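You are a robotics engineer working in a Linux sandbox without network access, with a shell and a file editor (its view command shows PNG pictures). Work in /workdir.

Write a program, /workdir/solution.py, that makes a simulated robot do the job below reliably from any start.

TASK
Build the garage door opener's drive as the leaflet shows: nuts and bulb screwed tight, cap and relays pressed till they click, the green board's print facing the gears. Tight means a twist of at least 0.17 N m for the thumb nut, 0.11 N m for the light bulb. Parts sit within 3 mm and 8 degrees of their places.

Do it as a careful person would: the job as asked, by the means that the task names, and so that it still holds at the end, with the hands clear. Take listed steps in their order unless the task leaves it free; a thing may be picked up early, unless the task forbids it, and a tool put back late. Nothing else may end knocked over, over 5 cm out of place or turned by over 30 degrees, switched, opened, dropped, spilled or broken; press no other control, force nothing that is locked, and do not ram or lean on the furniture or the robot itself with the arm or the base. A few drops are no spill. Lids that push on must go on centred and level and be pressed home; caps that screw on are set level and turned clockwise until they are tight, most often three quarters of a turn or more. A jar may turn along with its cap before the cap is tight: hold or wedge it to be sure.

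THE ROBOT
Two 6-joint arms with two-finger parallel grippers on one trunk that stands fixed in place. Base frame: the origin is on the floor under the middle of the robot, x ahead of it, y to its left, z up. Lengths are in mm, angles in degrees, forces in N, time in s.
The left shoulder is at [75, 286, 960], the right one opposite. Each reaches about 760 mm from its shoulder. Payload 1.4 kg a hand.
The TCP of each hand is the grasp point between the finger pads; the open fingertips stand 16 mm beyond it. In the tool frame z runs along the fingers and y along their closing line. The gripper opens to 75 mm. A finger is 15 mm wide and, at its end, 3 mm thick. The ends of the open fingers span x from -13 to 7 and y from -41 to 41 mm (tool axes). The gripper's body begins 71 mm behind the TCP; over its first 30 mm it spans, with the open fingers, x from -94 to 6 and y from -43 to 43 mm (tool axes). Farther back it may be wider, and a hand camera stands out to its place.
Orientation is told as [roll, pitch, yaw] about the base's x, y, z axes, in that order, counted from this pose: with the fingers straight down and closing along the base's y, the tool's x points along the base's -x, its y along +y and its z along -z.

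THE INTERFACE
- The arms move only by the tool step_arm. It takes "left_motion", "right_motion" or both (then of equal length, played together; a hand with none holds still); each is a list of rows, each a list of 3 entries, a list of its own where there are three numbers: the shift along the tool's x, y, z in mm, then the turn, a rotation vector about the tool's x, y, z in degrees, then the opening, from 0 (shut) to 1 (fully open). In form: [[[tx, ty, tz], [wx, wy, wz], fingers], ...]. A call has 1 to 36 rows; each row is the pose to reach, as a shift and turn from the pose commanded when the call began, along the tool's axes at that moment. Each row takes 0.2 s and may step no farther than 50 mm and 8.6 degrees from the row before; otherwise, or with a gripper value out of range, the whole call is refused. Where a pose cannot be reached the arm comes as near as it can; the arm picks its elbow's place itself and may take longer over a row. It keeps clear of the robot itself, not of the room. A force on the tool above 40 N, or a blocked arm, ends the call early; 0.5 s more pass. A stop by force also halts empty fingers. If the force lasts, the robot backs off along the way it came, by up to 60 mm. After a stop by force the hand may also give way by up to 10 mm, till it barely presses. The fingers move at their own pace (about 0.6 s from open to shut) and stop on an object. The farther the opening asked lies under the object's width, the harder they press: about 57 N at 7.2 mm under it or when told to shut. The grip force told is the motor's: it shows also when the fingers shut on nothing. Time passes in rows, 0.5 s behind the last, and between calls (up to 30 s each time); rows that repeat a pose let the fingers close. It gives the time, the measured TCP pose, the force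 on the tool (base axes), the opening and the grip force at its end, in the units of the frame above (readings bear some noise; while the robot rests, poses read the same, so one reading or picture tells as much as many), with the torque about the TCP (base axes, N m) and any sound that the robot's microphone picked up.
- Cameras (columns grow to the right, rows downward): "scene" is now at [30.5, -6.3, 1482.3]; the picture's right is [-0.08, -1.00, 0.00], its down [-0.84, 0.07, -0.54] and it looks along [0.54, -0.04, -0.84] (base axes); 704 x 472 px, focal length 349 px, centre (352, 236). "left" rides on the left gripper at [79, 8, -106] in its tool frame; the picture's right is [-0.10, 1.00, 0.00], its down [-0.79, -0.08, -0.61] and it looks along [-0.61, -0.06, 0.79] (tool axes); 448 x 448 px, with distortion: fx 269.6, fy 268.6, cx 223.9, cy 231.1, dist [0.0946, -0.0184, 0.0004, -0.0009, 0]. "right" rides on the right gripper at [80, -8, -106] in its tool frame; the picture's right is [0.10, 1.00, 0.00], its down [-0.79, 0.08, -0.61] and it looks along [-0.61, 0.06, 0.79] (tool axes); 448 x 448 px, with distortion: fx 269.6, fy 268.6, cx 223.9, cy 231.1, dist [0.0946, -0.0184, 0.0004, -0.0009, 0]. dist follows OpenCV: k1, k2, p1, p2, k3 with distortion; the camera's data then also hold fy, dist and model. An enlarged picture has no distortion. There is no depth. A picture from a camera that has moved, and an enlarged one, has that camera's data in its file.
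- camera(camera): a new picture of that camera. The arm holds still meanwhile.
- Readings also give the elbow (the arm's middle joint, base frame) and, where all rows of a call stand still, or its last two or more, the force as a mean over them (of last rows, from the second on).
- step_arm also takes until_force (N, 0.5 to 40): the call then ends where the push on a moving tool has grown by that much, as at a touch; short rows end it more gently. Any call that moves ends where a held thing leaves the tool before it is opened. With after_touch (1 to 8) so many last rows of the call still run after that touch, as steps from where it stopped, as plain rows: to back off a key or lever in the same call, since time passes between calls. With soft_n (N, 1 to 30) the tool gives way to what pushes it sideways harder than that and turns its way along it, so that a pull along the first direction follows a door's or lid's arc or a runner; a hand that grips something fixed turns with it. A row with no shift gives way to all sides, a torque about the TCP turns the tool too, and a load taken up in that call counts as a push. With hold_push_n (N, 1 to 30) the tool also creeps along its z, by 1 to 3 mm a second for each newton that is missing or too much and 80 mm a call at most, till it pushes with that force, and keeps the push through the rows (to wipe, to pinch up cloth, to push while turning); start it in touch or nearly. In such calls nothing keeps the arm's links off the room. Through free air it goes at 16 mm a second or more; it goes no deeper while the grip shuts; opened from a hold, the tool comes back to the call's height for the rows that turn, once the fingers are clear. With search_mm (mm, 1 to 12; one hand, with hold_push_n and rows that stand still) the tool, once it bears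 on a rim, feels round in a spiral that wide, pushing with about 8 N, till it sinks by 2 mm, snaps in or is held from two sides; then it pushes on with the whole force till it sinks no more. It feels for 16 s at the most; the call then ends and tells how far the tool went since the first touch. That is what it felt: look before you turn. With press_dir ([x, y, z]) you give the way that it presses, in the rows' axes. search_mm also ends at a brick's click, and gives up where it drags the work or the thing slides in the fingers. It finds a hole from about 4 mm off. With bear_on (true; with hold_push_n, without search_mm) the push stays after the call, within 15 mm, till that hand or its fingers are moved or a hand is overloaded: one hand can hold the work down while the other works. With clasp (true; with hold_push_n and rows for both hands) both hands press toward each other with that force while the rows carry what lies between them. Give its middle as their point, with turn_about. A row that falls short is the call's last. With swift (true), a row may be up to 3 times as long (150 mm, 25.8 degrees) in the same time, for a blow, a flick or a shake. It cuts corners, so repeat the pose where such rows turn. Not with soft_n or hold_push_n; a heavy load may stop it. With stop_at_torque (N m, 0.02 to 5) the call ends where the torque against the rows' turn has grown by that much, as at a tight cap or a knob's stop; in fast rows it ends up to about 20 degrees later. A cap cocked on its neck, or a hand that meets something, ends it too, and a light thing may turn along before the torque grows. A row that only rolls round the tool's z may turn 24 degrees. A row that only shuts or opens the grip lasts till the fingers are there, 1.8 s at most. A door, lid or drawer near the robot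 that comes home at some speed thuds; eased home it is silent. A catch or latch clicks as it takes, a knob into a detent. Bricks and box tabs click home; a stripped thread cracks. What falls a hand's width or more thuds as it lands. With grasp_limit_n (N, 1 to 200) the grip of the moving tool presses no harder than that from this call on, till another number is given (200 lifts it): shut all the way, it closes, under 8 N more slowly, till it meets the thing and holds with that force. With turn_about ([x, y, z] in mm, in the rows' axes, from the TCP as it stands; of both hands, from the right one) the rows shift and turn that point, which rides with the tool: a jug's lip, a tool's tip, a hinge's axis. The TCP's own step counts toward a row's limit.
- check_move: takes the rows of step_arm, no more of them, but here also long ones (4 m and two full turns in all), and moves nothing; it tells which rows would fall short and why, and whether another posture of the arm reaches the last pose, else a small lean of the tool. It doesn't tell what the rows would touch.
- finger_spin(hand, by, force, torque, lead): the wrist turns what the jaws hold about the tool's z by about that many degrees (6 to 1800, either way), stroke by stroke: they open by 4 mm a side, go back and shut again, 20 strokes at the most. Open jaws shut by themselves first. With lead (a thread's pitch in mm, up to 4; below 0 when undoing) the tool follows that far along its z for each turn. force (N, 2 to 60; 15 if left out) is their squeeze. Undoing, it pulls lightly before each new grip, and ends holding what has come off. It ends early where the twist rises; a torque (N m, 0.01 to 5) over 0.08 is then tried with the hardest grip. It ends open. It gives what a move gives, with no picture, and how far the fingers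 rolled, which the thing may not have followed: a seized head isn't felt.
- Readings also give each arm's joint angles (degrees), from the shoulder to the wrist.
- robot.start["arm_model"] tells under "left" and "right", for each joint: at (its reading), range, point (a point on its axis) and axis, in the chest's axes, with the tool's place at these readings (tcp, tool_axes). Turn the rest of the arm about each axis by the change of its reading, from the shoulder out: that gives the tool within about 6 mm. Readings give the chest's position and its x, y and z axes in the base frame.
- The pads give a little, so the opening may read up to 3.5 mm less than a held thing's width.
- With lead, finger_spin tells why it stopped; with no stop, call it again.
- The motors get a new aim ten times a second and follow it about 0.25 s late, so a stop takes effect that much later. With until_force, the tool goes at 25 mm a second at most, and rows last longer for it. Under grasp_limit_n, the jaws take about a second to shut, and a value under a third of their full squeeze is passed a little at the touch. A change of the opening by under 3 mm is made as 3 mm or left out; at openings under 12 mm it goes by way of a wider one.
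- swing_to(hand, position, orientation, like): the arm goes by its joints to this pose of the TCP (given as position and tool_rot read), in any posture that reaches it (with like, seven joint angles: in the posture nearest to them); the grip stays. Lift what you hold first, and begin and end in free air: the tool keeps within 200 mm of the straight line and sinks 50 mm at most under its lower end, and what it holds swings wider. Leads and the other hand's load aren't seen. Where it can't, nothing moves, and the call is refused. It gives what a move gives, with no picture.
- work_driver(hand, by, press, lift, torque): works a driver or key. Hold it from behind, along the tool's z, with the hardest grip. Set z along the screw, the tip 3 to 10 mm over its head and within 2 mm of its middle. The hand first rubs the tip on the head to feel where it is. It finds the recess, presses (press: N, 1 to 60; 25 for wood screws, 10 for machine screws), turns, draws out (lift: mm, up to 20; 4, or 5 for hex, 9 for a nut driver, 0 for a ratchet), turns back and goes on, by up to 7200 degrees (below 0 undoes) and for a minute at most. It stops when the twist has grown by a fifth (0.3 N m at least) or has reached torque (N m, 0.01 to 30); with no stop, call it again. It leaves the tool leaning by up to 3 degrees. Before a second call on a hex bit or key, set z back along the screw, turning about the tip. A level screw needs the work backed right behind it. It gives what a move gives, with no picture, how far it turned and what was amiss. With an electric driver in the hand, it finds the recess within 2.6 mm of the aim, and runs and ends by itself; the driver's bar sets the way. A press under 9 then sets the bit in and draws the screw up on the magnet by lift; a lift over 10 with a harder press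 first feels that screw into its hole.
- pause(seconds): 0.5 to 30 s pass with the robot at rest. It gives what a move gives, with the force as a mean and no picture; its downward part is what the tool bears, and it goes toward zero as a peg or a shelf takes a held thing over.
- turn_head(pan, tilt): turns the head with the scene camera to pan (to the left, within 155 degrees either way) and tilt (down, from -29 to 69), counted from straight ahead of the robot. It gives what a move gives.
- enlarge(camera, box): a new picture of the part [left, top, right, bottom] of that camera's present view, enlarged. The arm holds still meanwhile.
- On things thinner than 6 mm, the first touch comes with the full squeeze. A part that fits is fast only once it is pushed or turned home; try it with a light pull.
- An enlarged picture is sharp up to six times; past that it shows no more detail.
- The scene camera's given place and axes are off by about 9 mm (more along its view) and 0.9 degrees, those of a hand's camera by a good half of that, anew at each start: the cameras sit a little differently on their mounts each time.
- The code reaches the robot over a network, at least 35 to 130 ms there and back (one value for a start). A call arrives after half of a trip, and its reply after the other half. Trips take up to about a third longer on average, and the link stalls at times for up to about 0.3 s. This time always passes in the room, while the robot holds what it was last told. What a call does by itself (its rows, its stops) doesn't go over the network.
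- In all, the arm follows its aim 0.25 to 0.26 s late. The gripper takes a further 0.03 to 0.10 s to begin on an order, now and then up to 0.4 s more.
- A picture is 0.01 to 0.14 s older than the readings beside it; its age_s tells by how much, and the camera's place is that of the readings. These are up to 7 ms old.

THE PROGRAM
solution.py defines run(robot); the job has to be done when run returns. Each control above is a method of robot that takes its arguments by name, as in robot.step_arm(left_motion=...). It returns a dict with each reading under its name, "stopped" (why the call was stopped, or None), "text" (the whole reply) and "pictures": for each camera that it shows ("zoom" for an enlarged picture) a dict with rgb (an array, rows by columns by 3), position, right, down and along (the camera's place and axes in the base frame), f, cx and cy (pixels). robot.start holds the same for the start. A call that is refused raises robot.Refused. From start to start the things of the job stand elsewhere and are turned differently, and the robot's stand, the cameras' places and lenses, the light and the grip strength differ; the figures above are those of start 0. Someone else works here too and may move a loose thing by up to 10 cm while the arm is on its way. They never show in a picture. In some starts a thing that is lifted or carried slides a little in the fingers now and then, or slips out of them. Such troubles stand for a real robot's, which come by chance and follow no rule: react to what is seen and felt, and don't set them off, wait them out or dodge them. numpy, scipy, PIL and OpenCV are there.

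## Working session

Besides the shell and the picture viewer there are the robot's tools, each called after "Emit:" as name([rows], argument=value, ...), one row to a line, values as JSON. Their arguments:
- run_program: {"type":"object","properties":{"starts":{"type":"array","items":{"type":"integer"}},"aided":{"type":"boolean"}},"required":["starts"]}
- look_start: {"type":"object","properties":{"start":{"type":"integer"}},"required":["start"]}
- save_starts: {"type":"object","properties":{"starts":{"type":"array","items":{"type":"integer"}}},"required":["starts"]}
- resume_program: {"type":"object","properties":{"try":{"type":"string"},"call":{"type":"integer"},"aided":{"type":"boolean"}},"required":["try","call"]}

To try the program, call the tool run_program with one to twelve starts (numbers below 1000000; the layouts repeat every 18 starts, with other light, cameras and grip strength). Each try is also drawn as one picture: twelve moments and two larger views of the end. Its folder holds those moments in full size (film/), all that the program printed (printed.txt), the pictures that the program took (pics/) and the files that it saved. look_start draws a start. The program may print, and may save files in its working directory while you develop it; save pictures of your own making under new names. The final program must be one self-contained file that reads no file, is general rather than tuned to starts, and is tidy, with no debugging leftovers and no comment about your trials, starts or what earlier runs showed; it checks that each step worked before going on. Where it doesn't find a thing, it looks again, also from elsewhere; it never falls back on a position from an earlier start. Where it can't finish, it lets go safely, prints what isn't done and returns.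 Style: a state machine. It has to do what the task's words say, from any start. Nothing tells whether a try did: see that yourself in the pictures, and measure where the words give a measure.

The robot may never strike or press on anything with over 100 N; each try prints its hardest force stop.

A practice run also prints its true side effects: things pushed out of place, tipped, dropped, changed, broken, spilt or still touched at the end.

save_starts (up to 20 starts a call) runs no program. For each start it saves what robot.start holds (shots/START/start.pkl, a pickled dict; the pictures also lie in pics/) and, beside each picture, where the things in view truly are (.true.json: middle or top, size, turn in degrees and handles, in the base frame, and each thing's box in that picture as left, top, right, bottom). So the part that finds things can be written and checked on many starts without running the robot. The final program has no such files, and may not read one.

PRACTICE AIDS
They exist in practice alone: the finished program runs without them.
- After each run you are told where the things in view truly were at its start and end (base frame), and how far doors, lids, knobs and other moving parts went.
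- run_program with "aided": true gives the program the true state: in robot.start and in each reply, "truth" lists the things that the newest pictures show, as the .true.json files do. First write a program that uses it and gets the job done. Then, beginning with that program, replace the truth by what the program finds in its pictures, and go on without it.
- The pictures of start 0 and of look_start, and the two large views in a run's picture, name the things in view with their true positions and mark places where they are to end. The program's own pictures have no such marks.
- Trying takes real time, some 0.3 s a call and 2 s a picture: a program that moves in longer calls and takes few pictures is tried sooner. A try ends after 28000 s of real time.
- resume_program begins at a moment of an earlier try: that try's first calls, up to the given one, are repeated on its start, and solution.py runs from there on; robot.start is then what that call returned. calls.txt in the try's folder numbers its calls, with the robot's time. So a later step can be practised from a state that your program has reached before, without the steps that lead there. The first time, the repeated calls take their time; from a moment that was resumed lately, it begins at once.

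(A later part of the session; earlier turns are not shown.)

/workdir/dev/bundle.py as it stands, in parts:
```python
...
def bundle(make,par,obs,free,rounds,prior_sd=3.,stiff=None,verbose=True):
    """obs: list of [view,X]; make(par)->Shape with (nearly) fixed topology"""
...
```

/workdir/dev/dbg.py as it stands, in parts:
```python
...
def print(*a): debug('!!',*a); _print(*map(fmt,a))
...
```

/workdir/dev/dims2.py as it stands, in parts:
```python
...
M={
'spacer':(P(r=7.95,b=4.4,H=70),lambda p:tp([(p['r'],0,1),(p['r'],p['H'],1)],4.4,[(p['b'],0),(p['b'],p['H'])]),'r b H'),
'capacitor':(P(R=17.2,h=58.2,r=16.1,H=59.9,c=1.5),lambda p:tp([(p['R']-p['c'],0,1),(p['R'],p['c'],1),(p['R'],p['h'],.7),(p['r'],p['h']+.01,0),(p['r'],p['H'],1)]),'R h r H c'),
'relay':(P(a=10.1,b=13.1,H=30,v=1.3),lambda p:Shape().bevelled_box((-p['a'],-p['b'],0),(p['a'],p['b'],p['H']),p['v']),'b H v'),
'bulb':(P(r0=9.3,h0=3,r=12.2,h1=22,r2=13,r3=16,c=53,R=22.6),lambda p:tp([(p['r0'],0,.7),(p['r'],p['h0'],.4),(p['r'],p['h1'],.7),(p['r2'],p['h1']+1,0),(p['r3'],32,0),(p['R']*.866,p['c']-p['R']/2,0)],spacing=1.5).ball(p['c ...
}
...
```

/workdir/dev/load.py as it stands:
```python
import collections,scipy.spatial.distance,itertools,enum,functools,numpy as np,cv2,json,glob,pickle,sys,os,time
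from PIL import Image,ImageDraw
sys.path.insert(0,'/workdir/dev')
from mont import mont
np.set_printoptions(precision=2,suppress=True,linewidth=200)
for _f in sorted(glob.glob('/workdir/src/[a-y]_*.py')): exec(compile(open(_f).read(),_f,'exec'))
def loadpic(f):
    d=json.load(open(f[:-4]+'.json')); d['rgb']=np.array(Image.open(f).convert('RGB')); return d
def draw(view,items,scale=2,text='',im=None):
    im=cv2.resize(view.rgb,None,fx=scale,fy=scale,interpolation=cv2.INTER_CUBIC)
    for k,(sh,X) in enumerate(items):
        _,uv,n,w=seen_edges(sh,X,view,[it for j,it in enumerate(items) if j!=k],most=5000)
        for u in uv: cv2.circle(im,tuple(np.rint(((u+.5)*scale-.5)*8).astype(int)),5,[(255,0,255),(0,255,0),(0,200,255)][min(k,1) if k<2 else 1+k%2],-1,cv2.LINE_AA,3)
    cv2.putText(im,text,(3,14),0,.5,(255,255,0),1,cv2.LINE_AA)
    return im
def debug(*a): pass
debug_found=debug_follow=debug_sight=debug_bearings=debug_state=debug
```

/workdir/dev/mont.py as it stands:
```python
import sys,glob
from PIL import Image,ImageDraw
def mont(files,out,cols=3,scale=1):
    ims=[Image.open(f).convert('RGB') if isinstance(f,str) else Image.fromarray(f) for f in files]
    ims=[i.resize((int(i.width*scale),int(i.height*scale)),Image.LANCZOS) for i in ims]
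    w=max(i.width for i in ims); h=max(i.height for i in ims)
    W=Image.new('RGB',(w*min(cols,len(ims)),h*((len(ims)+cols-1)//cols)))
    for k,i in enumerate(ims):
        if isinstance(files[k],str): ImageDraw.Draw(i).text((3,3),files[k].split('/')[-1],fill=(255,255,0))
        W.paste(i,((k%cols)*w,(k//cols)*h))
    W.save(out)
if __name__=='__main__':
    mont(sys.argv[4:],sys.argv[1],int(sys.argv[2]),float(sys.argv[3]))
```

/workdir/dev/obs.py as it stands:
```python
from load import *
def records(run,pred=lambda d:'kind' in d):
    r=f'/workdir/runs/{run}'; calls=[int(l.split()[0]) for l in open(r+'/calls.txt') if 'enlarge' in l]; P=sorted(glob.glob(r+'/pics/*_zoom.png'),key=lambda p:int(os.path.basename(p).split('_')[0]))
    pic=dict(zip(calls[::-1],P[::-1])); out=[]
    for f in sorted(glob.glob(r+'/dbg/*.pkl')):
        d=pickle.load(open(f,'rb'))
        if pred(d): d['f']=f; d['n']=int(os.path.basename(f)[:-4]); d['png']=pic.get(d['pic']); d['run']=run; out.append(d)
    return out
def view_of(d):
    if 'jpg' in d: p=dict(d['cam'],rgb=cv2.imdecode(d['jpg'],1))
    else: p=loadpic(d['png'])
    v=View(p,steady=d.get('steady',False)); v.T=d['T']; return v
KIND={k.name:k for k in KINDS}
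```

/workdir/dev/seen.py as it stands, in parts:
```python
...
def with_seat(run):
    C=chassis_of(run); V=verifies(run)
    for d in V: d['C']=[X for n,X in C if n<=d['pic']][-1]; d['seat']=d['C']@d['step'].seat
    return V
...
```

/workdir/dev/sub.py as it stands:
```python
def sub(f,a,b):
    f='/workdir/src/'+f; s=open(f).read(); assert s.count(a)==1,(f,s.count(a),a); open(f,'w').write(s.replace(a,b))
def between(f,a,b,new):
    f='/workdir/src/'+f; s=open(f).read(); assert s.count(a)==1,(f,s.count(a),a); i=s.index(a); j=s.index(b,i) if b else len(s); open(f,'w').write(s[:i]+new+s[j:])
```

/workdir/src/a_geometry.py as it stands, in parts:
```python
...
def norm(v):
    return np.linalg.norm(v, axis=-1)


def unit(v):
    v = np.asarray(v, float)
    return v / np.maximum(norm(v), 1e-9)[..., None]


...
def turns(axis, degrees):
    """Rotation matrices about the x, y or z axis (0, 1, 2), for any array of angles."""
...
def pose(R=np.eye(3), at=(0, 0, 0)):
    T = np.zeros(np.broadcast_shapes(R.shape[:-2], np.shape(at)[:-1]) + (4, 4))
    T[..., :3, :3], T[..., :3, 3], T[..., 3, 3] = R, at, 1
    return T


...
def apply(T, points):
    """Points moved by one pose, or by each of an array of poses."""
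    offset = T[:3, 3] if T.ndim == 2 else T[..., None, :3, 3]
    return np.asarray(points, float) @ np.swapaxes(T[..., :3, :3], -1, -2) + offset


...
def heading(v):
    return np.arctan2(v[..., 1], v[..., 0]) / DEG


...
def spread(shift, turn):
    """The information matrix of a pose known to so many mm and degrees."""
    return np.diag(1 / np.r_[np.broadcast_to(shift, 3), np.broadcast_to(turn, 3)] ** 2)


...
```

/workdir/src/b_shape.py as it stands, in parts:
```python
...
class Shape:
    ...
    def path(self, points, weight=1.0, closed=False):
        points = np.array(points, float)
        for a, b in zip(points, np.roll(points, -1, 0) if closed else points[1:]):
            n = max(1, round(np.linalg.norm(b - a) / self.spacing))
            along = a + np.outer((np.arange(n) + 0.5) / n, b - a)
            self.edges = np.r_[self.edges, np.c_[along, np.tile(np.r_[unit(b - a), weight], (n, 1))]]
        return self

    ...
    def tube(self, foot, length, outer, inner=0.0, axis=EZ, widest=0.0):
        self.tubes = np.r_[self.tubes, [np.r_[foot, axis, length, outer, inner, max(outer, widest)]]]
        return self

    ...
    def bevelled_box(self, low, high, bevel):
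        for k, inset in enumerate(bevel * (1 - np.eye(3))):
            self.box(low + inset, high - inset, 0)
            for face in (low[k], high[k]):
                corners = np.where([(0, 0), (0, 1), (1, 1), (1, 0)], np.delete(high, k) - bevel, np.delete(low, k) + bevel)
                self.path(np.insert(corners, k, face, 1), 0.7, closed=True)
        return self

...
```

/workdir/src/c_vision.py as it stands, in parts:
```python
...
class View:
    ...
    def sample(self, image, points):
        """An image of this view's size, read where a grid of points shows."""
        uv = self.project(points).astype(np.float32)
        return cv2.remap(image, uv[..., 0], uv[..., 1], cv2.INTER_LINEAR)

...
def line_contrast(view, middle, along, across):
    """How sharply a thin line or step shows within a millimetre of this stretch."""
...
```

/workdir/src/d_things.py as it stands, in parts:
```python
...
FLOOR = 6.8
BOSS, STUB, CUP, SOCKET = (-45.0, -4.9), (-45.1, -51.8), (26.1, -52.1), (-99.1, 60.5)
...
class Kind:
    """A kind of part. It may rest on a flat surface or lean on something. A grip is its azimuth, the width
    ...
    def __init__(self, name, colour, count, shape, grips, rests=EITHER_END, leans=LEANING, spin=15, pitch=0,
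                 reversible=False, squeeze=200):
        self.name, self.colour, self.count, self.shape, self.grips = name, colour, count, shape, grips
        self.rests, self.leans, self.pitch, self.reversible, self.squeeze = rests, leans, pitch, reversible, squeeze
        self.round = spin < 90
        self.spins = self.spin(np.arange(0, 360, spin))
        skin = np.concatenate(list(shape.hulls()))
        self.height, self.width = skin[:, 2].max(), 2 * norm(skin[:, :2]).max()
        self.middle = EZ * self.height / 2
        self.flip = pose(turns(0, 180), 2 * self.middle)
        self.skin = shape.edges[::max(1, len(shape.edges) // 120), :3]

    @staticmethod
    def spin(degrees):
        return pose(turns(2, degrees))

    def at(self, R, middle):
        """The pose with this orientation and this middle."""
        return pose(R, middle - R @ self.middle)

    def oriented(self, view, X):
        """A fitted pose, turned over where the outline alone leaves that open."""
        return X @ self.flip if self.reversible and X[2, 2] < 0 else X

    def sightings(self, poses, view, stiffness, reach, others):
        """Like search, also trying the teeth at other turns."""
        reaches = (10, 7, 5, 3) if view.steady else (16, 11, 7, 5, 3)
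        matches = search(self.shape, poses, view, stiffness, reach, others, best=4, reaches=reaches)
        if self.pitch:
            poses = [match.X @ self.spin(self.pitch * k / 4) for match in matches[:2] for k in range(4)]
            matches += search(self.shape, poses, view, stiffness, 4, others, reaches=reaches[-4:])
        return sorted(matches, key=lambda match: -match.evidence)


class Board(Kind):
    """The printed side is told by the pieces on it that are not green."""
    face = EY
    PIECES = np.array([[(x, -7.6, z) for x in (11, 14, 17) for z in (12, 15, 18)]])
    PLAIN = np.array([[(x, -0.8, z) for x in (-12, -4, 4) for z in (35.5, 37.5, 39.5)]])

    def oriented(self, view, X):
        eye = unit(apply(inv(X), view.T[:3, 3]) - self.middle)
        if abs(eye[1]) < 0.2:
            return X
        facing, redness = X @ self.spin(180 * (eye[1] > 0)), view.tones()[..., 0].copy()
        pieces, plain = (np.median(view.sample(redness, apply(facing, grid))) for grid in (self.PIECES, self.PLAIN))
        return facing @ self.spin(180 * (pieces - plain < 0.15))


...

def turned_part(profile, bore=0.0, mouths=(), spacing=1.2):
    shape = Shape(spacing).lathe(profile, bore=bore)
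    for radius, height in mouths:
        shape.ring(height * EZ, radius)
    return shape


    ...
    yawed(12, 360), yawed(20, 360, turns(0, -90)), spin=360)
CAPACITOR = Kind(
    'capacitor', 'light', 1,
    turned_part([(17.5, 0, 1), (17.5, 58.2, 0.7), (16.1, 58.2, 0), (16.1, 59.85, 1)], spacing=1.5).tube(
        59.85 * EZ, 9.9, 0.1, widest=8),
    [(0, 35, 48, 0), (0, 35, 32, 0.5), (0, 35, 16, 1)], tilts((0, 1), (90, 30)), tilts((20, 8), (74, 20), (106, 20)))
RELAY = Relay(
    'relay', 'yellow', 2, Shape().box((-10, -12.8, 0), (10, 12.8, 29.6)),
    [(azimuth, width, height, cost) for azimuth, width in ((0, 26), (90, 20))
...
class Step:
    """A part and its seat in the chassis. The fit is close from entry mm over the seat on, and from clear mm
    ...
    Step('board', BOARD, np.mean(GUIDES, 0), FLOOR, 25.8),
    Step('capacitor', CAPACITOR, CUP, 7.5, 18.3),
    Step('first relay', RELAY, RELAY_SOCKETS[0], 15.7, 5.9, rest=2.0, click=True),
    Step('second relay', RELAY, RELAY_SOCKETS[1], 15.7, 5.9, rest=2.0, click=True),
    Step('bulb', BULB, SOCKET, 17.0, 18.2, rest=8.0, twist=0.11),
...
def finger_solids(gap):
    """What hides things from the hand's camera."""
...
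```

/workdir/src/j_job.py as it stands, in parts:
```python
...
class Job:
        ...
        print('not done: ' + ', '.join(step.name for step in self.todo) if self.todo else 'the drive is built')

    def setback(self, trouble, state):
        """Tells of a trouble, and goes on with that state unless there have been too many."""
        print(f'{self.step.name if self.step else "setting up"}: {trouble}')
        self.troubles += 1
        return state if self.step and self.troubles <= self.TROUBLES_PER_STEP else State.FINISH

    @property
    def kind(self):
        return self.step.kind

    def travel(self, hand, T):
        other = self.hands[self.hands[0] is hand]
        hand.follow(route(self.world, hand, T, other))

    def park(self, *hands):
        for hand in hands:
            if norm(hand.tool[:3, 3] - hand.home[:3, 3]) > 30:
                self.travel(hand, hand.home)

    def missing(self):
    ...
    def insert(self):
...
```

View /tmp/m.png

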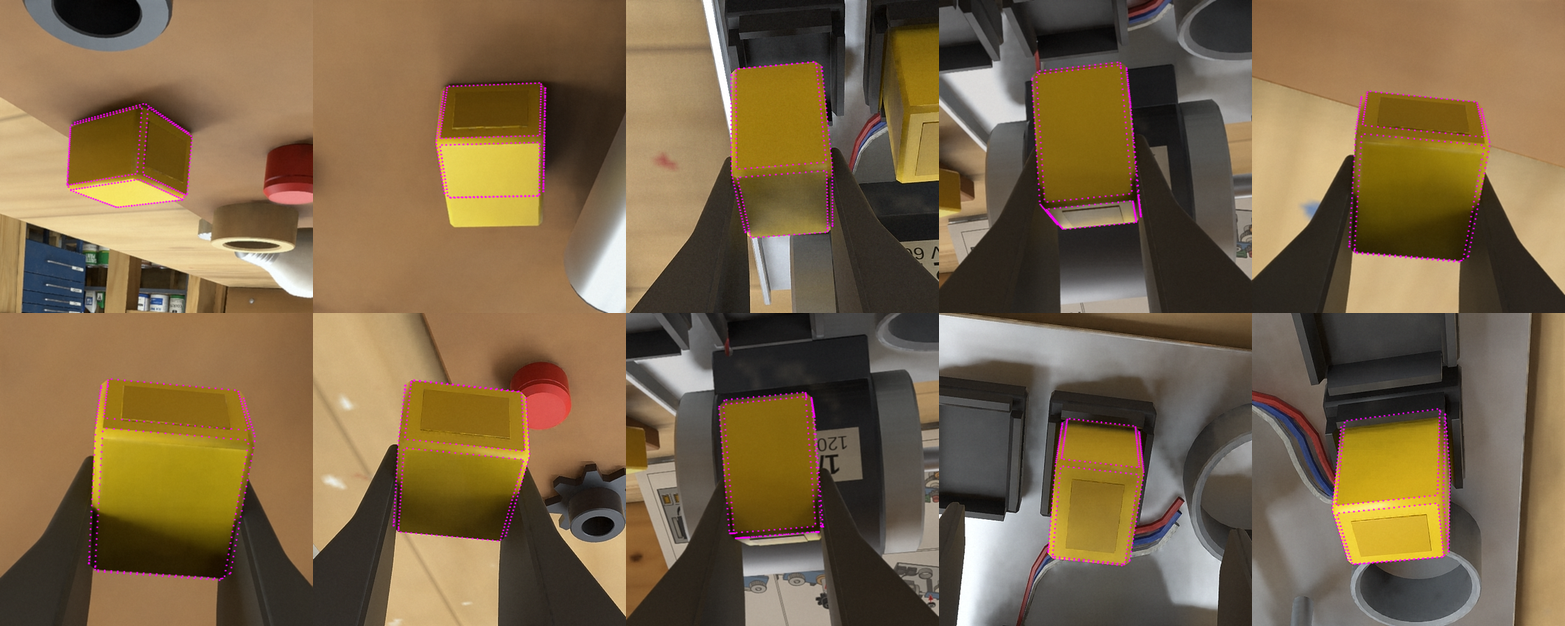

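```bash
cd /workdir/dev; export OMP_NUM_THREADS=1; cat > /tmp/cap.py <<'E'
import sys; sys.path.insert(0,'/workdir/dev')
from dims2 import *
par,make,free=M['capacitor']; FL=pose(turns(0,180),(0,0,59.9))
L=[dict(d,X=d['X']@FL) for r in('013_start109','013_start116') for d in records(r) if d['kind']=='capacitor' and d['score']>.5][::5][:10]
L+=[d for d in records('012_start116') if d['kind']=='capacitor' and d['score']>.6][::4][:8]
V=[d for d in with_seat('012_start116') if d['kind']=='capacitor'][:8]
obs=[[view_of(d),d['X'],[(finger_solids(d['gap']),d['tool'])]] for d in L]
for d in V:
    pr=pose(turns(2,heading(d['X'][:3,0])),np.r_[d['seat'][:2,3],d['X'][2,3]]); obs.append([view_of(d),d['X'],[(finger_solids(d['gap']),d['tool']),(CHASSIS,d['C'])],pr,spread((.3,.3,20),(1,1,10))])
sc=bundle(make,par,obs,free.split(),(12,10,7,7,5,5,4,3,3),verbose=False); print(np.round(sc,2),np.array([apply(inv(d['C']),o[1][:3,3])[2] for o,d in zip(obs[len(L):],V)]).round(1))
mont([draw(o[0],[(make(par),o[1])],1) for o in obs[::3]][:10],'/tmp/m.png',5,.7)
E
python /tmp/cap.py
```

```text
R=17.55, h=59.62(?0.2), r=16.36, H=61.27(?0.2), c=1.52
[0.78 0.8  0.86 0.84 0.86 0.86 0.86 0.86 0.88 0.87 0.8  0.84 0.71 0.64 0.56 0.57 0.61 0.68 0.67 0.71 0.74 0.7  0.74 0.66 0.74 0.74] [6.7 5.8 6.7 4.9 5.8 6.7 6.5 5.7]
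```

View /tmp/m.png

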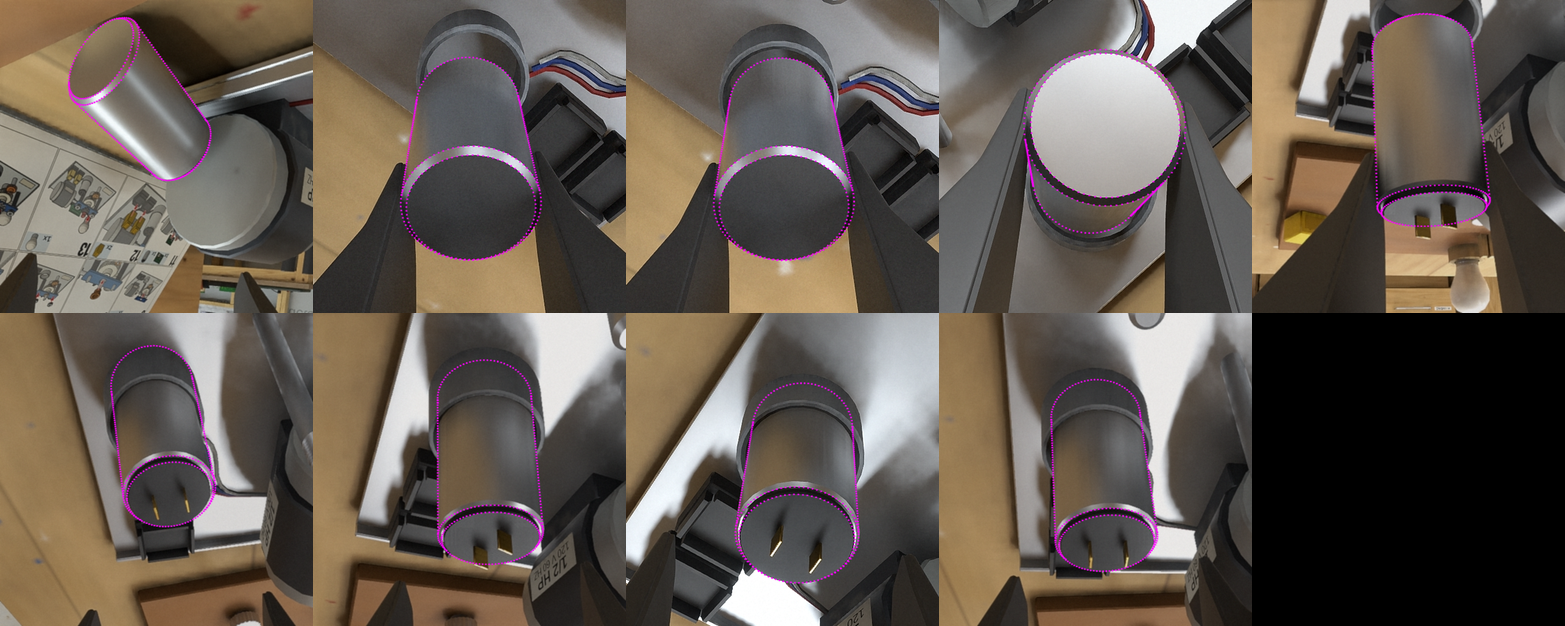

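```bash
cd /workdir/dev; export OMP_NUM_THREADS=1; python - <<'E'
from sub import *
sub('d_things.py',"Shape().box((-10, -12.8, 0), (10, 12.8, 29.6))","Shape().bevelled_box((-10, -13, 0), (10, 13, 30), 1.2)")
sub('d_things.py',"RELAY_SOCKETS[0], 15.7, 5.9, rest=2.0","RELAY_SOCKETS[0], 15.4, 6.2, rest=2.0")
sub('d_things.py',"RELAY_SOCKETS[1], 15.7, 5.9, rest=2.0","RELAY_SOCKETS[1], 15.4, 6.2, rest=2.0")
sub('d_things.py',"""CAPACITOR = Kind(
    'capacitor', 'light', 1,
    turned_part([(17.5, 0, 1), (17.5, 58.2, 0.7), (16.1, 58.2, 0), (16.1, 59.85, 1)], spacing=1.5).tube(
        59.85 * EZ, 9.9, 0.1, widest=8),""","""CAPACITOR = Capacitor(
    'capacitor', 'light', 1,
    turned_part([(16, 0, 1), (17.5, 1.5, 1), (17.5, 59.3, 0.7), (16.3, 60, 0), (16.3, 61.3, 1)], spacing=1.5).tube(
        61.3 * EZ, 8, 0.1, widest=8),""")
sub('d_things.py',"Step('capacitor', CAPACITOR, CUP, 7.5, 18.3)","Step('capacitor', CAPACITOR, CUP, FLOOR, 19.0)")
between('d_things.py',"    def oriented(self, view, X):\n        \"\"\"A fitted pose","    def sightings",'''    def slant(self, view, X):
        """The cosine of the angle at which the part's face is seen."""
        return unit(apply(inv(X), view.T[:3, 3]) - self.middle) @ self.face

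    def telling(self, view, X):
        """How surely a picture shows that the part is this way round (up to 1) or the other (down to -1)."""
        return min(1.0, abs(self.slant(view, X)) / 0.42)

''')
between('d_things.py',"class Board(Kind):","def turned_part",'''class Marked(Kind):
    """A part whose outline is much the same either way round; only a mark on its face tells."""

    def telling(self, view, X):
        slant = self.slant(view, X)
        if abs(slant) < 0.2:
            return 0.0
        shown = self.mark(view, X if slant > 0 else X @ self.flip)
        debug('mark', slant, shown)
        return np.clip(shown, -0.7, 1) * np.clip(slant / 0.42, -1, 1)


class Board(Marked):
    """The printed side carries pieces that are not green."""
    face = EY * -1
    PIECES = np.array([[(x, -7.6, z) for x in (11, 14, 17) for z in (12, 15, 18)]])
    PLAIN = np.array([[(x, -0.8, z) for x in (-12, -4, 4) for z in (35.5, 37.5, 39.5)]])

    @property
    def flip(self):
        return self.spin(180)

    def mark(self, view, X):
        redness = view.tones()[..., 0].copy()
        pieces, plain = (np.median(view.sample(redness, apply(X, grid))) for grid in (self.PIECES, self.PLAIN))
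        return (pieces - plain - 0.15) / 0.1


class Relay(Marked):
    """The top carries a label with a fine rim."""
    LABEL = np.array([6.5, 9.0])

    def mark(self, view, X):
        top, axes = apply(X, 2 * self.middle), X[:3, :2].T
        rims = [line_contrast(view, top + side * self.LABEL[k] * axes[k], (self.LABEL[1 - k] - 2) * axes[1 - k], axes[k])
                for k in (0, 1) for side in (-1, 1)]
        debug('label', np.sort(rims) * 100)
        return np.log(np.prod(np.sort(rims)[:3]) ** (1 / 3) / 0.018 + 1e-3) * 2


class Capacitor(Marked):
    """The top carries pins; the bottom is smooth."""
    DISC = np.array([[(x, y, 61.3) for x in np.arange(-15, 15.1, 0.5)] for y in np.arange(-15, 15.1, 0.5)])

    @property
    def flip(self):
        return pose(turns(0, 180), 61 * EZ)

    def mark(self, view, X):
        tones = view.sample(view.tones(), apply(X, self.DISC)) * (2, 2, 1)
        detail = norm(tones - cv2.medianBlur(tones.astype(np.float32), 5))[norm(self.DISC[..., :2]) < 11.5]
        detail = norm(cv2.GaussianBlur(tones, (0, 0), 1) - cv2.GaussianBlur(tones, (0, 0), 3))[norm(self.DISC[..., :2]) < 10.5]
        debug('pins', np.percentile(detail, (50, 90, 97)))
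        return np.log(np.percentile(detail, 97) / 0.07 + 1e-3) * 2


''')
sub('d_things.py',"        self.flip = pose(turns(0, 180), 2 * self.middle)\n","")
sub('d_things.py',"""    @staticmethod
    def spin(degrees):""",'''    @property
    def flip(self):
        return pose(turns(0, 180), 2 * self.middle)

    @staticmethod
    def spin(degrees):''')
E
cat > /tmp/mk.py <<'E'
import sys; sys.path.insert(0,'/workdir/dev')
from obs import *
import load
out=[]
def dbg(*a):
    if a[0]!='mark': out.append(a[1])
load.debug=dbg
for k in sys.argv[1:]:
  K=KIND[k]
  for r in ('013_start109','013_start116','012_start109','012_start116'):
    R=[d for d in records(r) if d['kind']==k and d['score']>.5]
    print(r,end=' ')
    for d in R[::(1 if k=='relay' else 5)][:26]:
        v=view_of(d); m=fit(K.shape,d['X'],[v],d['X'],spread(3,4),(10,7,5,3),[(finger_solids(d['gap']),d['tool'])]); out.clear(); t=K.telling(v,m.X)
        print(f"#{d['n']} {K.slant(v,m.X):.1f} {np.round(out[0]*(1 if k=='relay' else 100),1) if out else ''} {t:.1f}",end=' | ')
    print()
E
python /tmp/mk.py relay capacitor | sed -E 's/ +/ /g'
```

```text
013_start109 #86 0.6 [1.8 2.1 3.6 7.5] 0.6 | #87 0.3 [1.8 2.4 5.1 5.4] 0.7 | #88 0.4 [0.3 1. 4.9 7.4] -0.6 | #89 0.5 [2.2 4.5 7.3 8.6] 1.0 | #90 0.5 [2.1 5. 5.7 6.5] 1.0 | #91 0.9 [10.8 11.4 15.8 26.2] 1.0 | #92 0.9 [ 8.6 14.1 15.4 16. ] 1.0 | #93 0.8 [ 5.6 11.2 11.3 15.9] 1.0 | #95 0.8 [ 7.5 17.1 18.8 24.5] 1.0 | #98 0.8 [ 4.9 10. 19.1 21.3] 1.0 | #100 0.8 [ 1.1 5.7 10.4 16.3] 1.0 | #101 -0.1 0.0 | #102 -0.5 [ 1.6 1.9 3.2 24.7] -0.3 | #103 -0.4 [ 1.3 2.6 5.5 17.2] -0.8 | #104 -0.5 [ 2.4 5.8 10.4 25.1] -1.0 | #105 -0.6 [ 3.9 7.2 9.9 10.6] -1.0 | #106 -0.6 [ 3.6 6.6 7.4 14.8] -1.0 | #107 0.8 [0.7 0.7 0.8 0.9] -0.7 | #108 0.7 [0.7 0.7 0.8 1. ] -0.7 | #109 0.7 [0.9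 1.9 2.1 3.9] -0.3 | #111 0.7 [0.9 1.9 2.3 7.3] -0.3 | #114 0.6 [0.7 1.9 2.1 2.2] -0.5 | #116 0.6 [0.5 1. 1.5 1.6] -0.7 | #118 0.6 [0.8 1.1 1.4 1.8] -0.7 | #120 0.7 [0.5 0.6 0.7 8.6] -0.7 | 
013_start116 #71 -0.7 [0.4 0.5 0.6 0.6] 0.7 | #72 0.5 [ 2.5 9.3 10.3 12.4] 1.0 | #73 0.5 [ 3.2 8.3 8.5 11.3] 1.0 | #74 0.7 [ 6.8 9.5 16.7 17.3] 1.0 | #75 0.7 [ 8.3 9.5 15.4 49.6] 1.0 | #76 0.5 [1.9 4.8 6.1 8.6] 1.0 | #77 0.4 [1.3 6.6 6.7 7.8] 1.0 | #78 0.3 [ 0.8 3. 5.7 22. ] 0.4 | #80 0.3 [ 1.4 4.8 9.8 23.3] 0.7 | #83 0.4 [ 0.2 0.7 4.6 12.5] -0.6 | #84 -0.7 [ 3.1 8.1 9.2 17.2] -1.0 | #85 0.8 [ 2.1 4.8 13.8 25.9] 1.0 | #86 0.9 [ 6.6 10.1 12.9 13.1] 1.0 | #87 1.0 [ 9.8 11.1 11.7 17. ] 1.0 | #89 1.0 [11.5 14.5 30.6 33.3] 1.0 | #92 1.0 [ 8.3 8.8 19.4 19.9] 1.0 | 
012_start109 #180 0.6 [1.5 2. 3.5 9.7] 0.4 | #181 0.4 [1.8 2. 4.3 6.4] 0.5 | #182 0.3 [0.3 0.8 5.8 8.2] -0.6 | #183 0.5 [2. 5.8 6.4 7.6] 1.0 | #184 0.5 [2.1 5.1 6.5 6.9] 1.0 | #185 0.9 [11.2 12.4 14.8 21.5] 1.0 | #186 0.9 [ 7.6 13.1 14.2 16.8] 1.0 | #187 0.9 [ 9.3 10.3 17.8 20.8] 1.0 | #189 0.9 [ 7.2 10.9 17.1 18.8] 1.0 | #192 0.9 [ 8.4 10.7 12.2 12.5] 1.0 | #194 0.7 [ 6.6 11.1 23.7 69.8] 1.0 | #195 -0.8 [ 1.2 4.2 9.1 22.1] -1.0 | #196 0.4 [ 1.1 3.8 5.6 13.4] 0.8 | #197 0.4 [ 0.4 1. 2.5 13.2] -0.6 | #198 0.5 [ 2.3 2.3 4.5 14. ] 0.9 | #199 0.5 [2.3 4.9 6.5 6.8] 1.0 | #200 0.9 [11.2 11.4 14.1 15.8] 1.0 | #201 0.9 [ 7.5 14.2 16.4 18.5] 1.0 | #202 0.9 [ 9.4 12.5 14.6 17.3] 1.0 | #204 0.9 [ 3.9 17.1 19.3 23.5] 1.0 | #207 0.9 [ 6.8 7.1 17.6 23.3] 1.0 | #209 0.7 [ 5.6 8.6 18.1 59.4] 1.0 | 
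012_start116 #192 -0.7 [0.5 0.5 0.5 0.6] 0.7 | #193 0.5 [ 2.2 7. 9.7 12.7] 1.0 | #194 0.6 [ 3.9 8.5 11.9 14.7] 1.0 | #195 0.7 [ 7.4 10.3 12.6 14.9] 1.0 | #196 0.7 [ 7.6 8.5 10.5 18.5] 1.0 | #197 0.5 [ 1.6 5.4 6.4 10.3] 1.0 | #198 0.4 [ 2. 8.3 10.5 11.3] 1.0 | #199 0.3 [ 1.1 7.7 8.7 18.5] 0.8 | #201 0.3 [ 1.2 4.9 11.1 21.3] 0.8 | #203 0.1 0.0 | #205 0.0 0.0 | #206 0.1 0.0 | #209 0.1 0.0 | #210 0.1 0.0 | #212 0.1 0.0 | #215 0.1 0.0 | #217 0.1 0.0 | #219 0.1 0.0 | #220 0.1 0.0 | #222 0.1 0.0 | #225 0.1 0.0 | #226 0.9 [ 3.4 3.8 18.1 19.4] 1.0 | #227 0.7 [ 2.4 6.6 7.4 38.8] 1.0 | #228 0.5 [ 0.9 7.3 9.5 27.6] 1.0 | #229 0.3 [ 0.2 0.4 4.6 11.1] -0.5 | #230 -0.7 [0.5 0.6 0.6 0.8] 0.7 | 
013_start109 #31 0.6 [0.5 1. 1.3] -0.7 | #36 0.9 [1.2 2. 2.4] -0.7 | #45 0.9 [1.1 1.8 2.3] -0.7 | #54 0.9 [1.1 1.9 2.3] -0.7 | #65 0.9 [1.1 1.8 2.2] -0.7 | #75 0.9 [1.1 1.7 2.2] -0.7 | #85 0.9 [1. 1.8 2.2] -0.7 | 
013_start116 #20 0.7 [0.6 1. 1.2] -0.7 | #28 1.0 [0.2 0.4 0.4] -0.7 | #38 1.0 [0.2 0.3 0.4] -0.7 | #48 1.0 [0.2 0.4 0.4] -0.7 | #57 1.0 [0.2 0.4 0.5] -0.7 | #68 1.0 [0.2 0.4 0.4] -0.7 | 
012_start109 #36 0.7 [0.6 1.1 1.3] -0.7 | #41 0.9 [1.1 1.8 2.3] -0.7 | #50 0.9 [1. 1.7 2. ] -0.7 | #59 0.9 [1.1 1.8 2.2] -0.7 | #70 0.9 [1.2 1.9 2.3] -0.7 | #80 0.9 [1.1 1.9 2.2] -0.7 | #90 0.9 [1.1 1.8 2.2] -0.7 | #96 0.8 [ 3.2 13.7 17.1] 1.0 | #107 0.9 [ 4. 15.3 18.4] 1.0 | #117 0.9 [ 3.8 15.2 18.7] 1.0 | #126 0.7 [0.3 0.5 0.6] -0.7 | #134 0.6 [0.9 1.6 1.9] -0.7 | #144 0.6 [0.9 1.5 2. ] -0.7 | #154 0.6 [0.9 1.5 1.9] -0.7 | #162 1.0 [0.5 0.9 1.1] -0.7 | #171 1.0 [0.8 1.4 1.9] -0.7 | 
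012_start116 #24 -0.7 [0.5 0.8 1. ] 0.7 | #29 0.6 [ 8.2 29.8 42.2] 1.0 | #38 0.7 [11.2 36.3 48.1] 1.0 | #44 0.8 [ 9.5 42.4 60.3] 1.0 | #54 0.8 [ 8.4 36.3 49.3] 1.0 | #62 0.7 [ 6.4 24.3 49.6] 1.0 | #69 0.9 [ 2.8 23.1 54.3] 1.0 | #79 0.9 [ 3. 26.1 57.4] 1.0 | #88 0.9 [ 3.1 27.1 58. ] 1.0 | #99 0.9 [ 3.1 26.7 57.6] 1.0 | #109 0.9 [ 3. 25.4 56.5] 1.0 | #118 0.7 [11.8 38.5 50.7] 1.0 | #126 0.4 [24.2 51.1 60.9] 1.0 | #136 0.4 [25.2 54.5 62.7] 1.0 | #146 0.4 [24.8 53.7 62.4] 1.0 | #156 0.7 [10. 35.5 45.6] 1.0 | #162 1.0 [ 3.2 24.9 59.3] 1.0 | #173 1.0 [ 3. 23.9 59.9] 1.0 | #183 1.0 [ 3. 23.8 56.5] 1.0 | 
```

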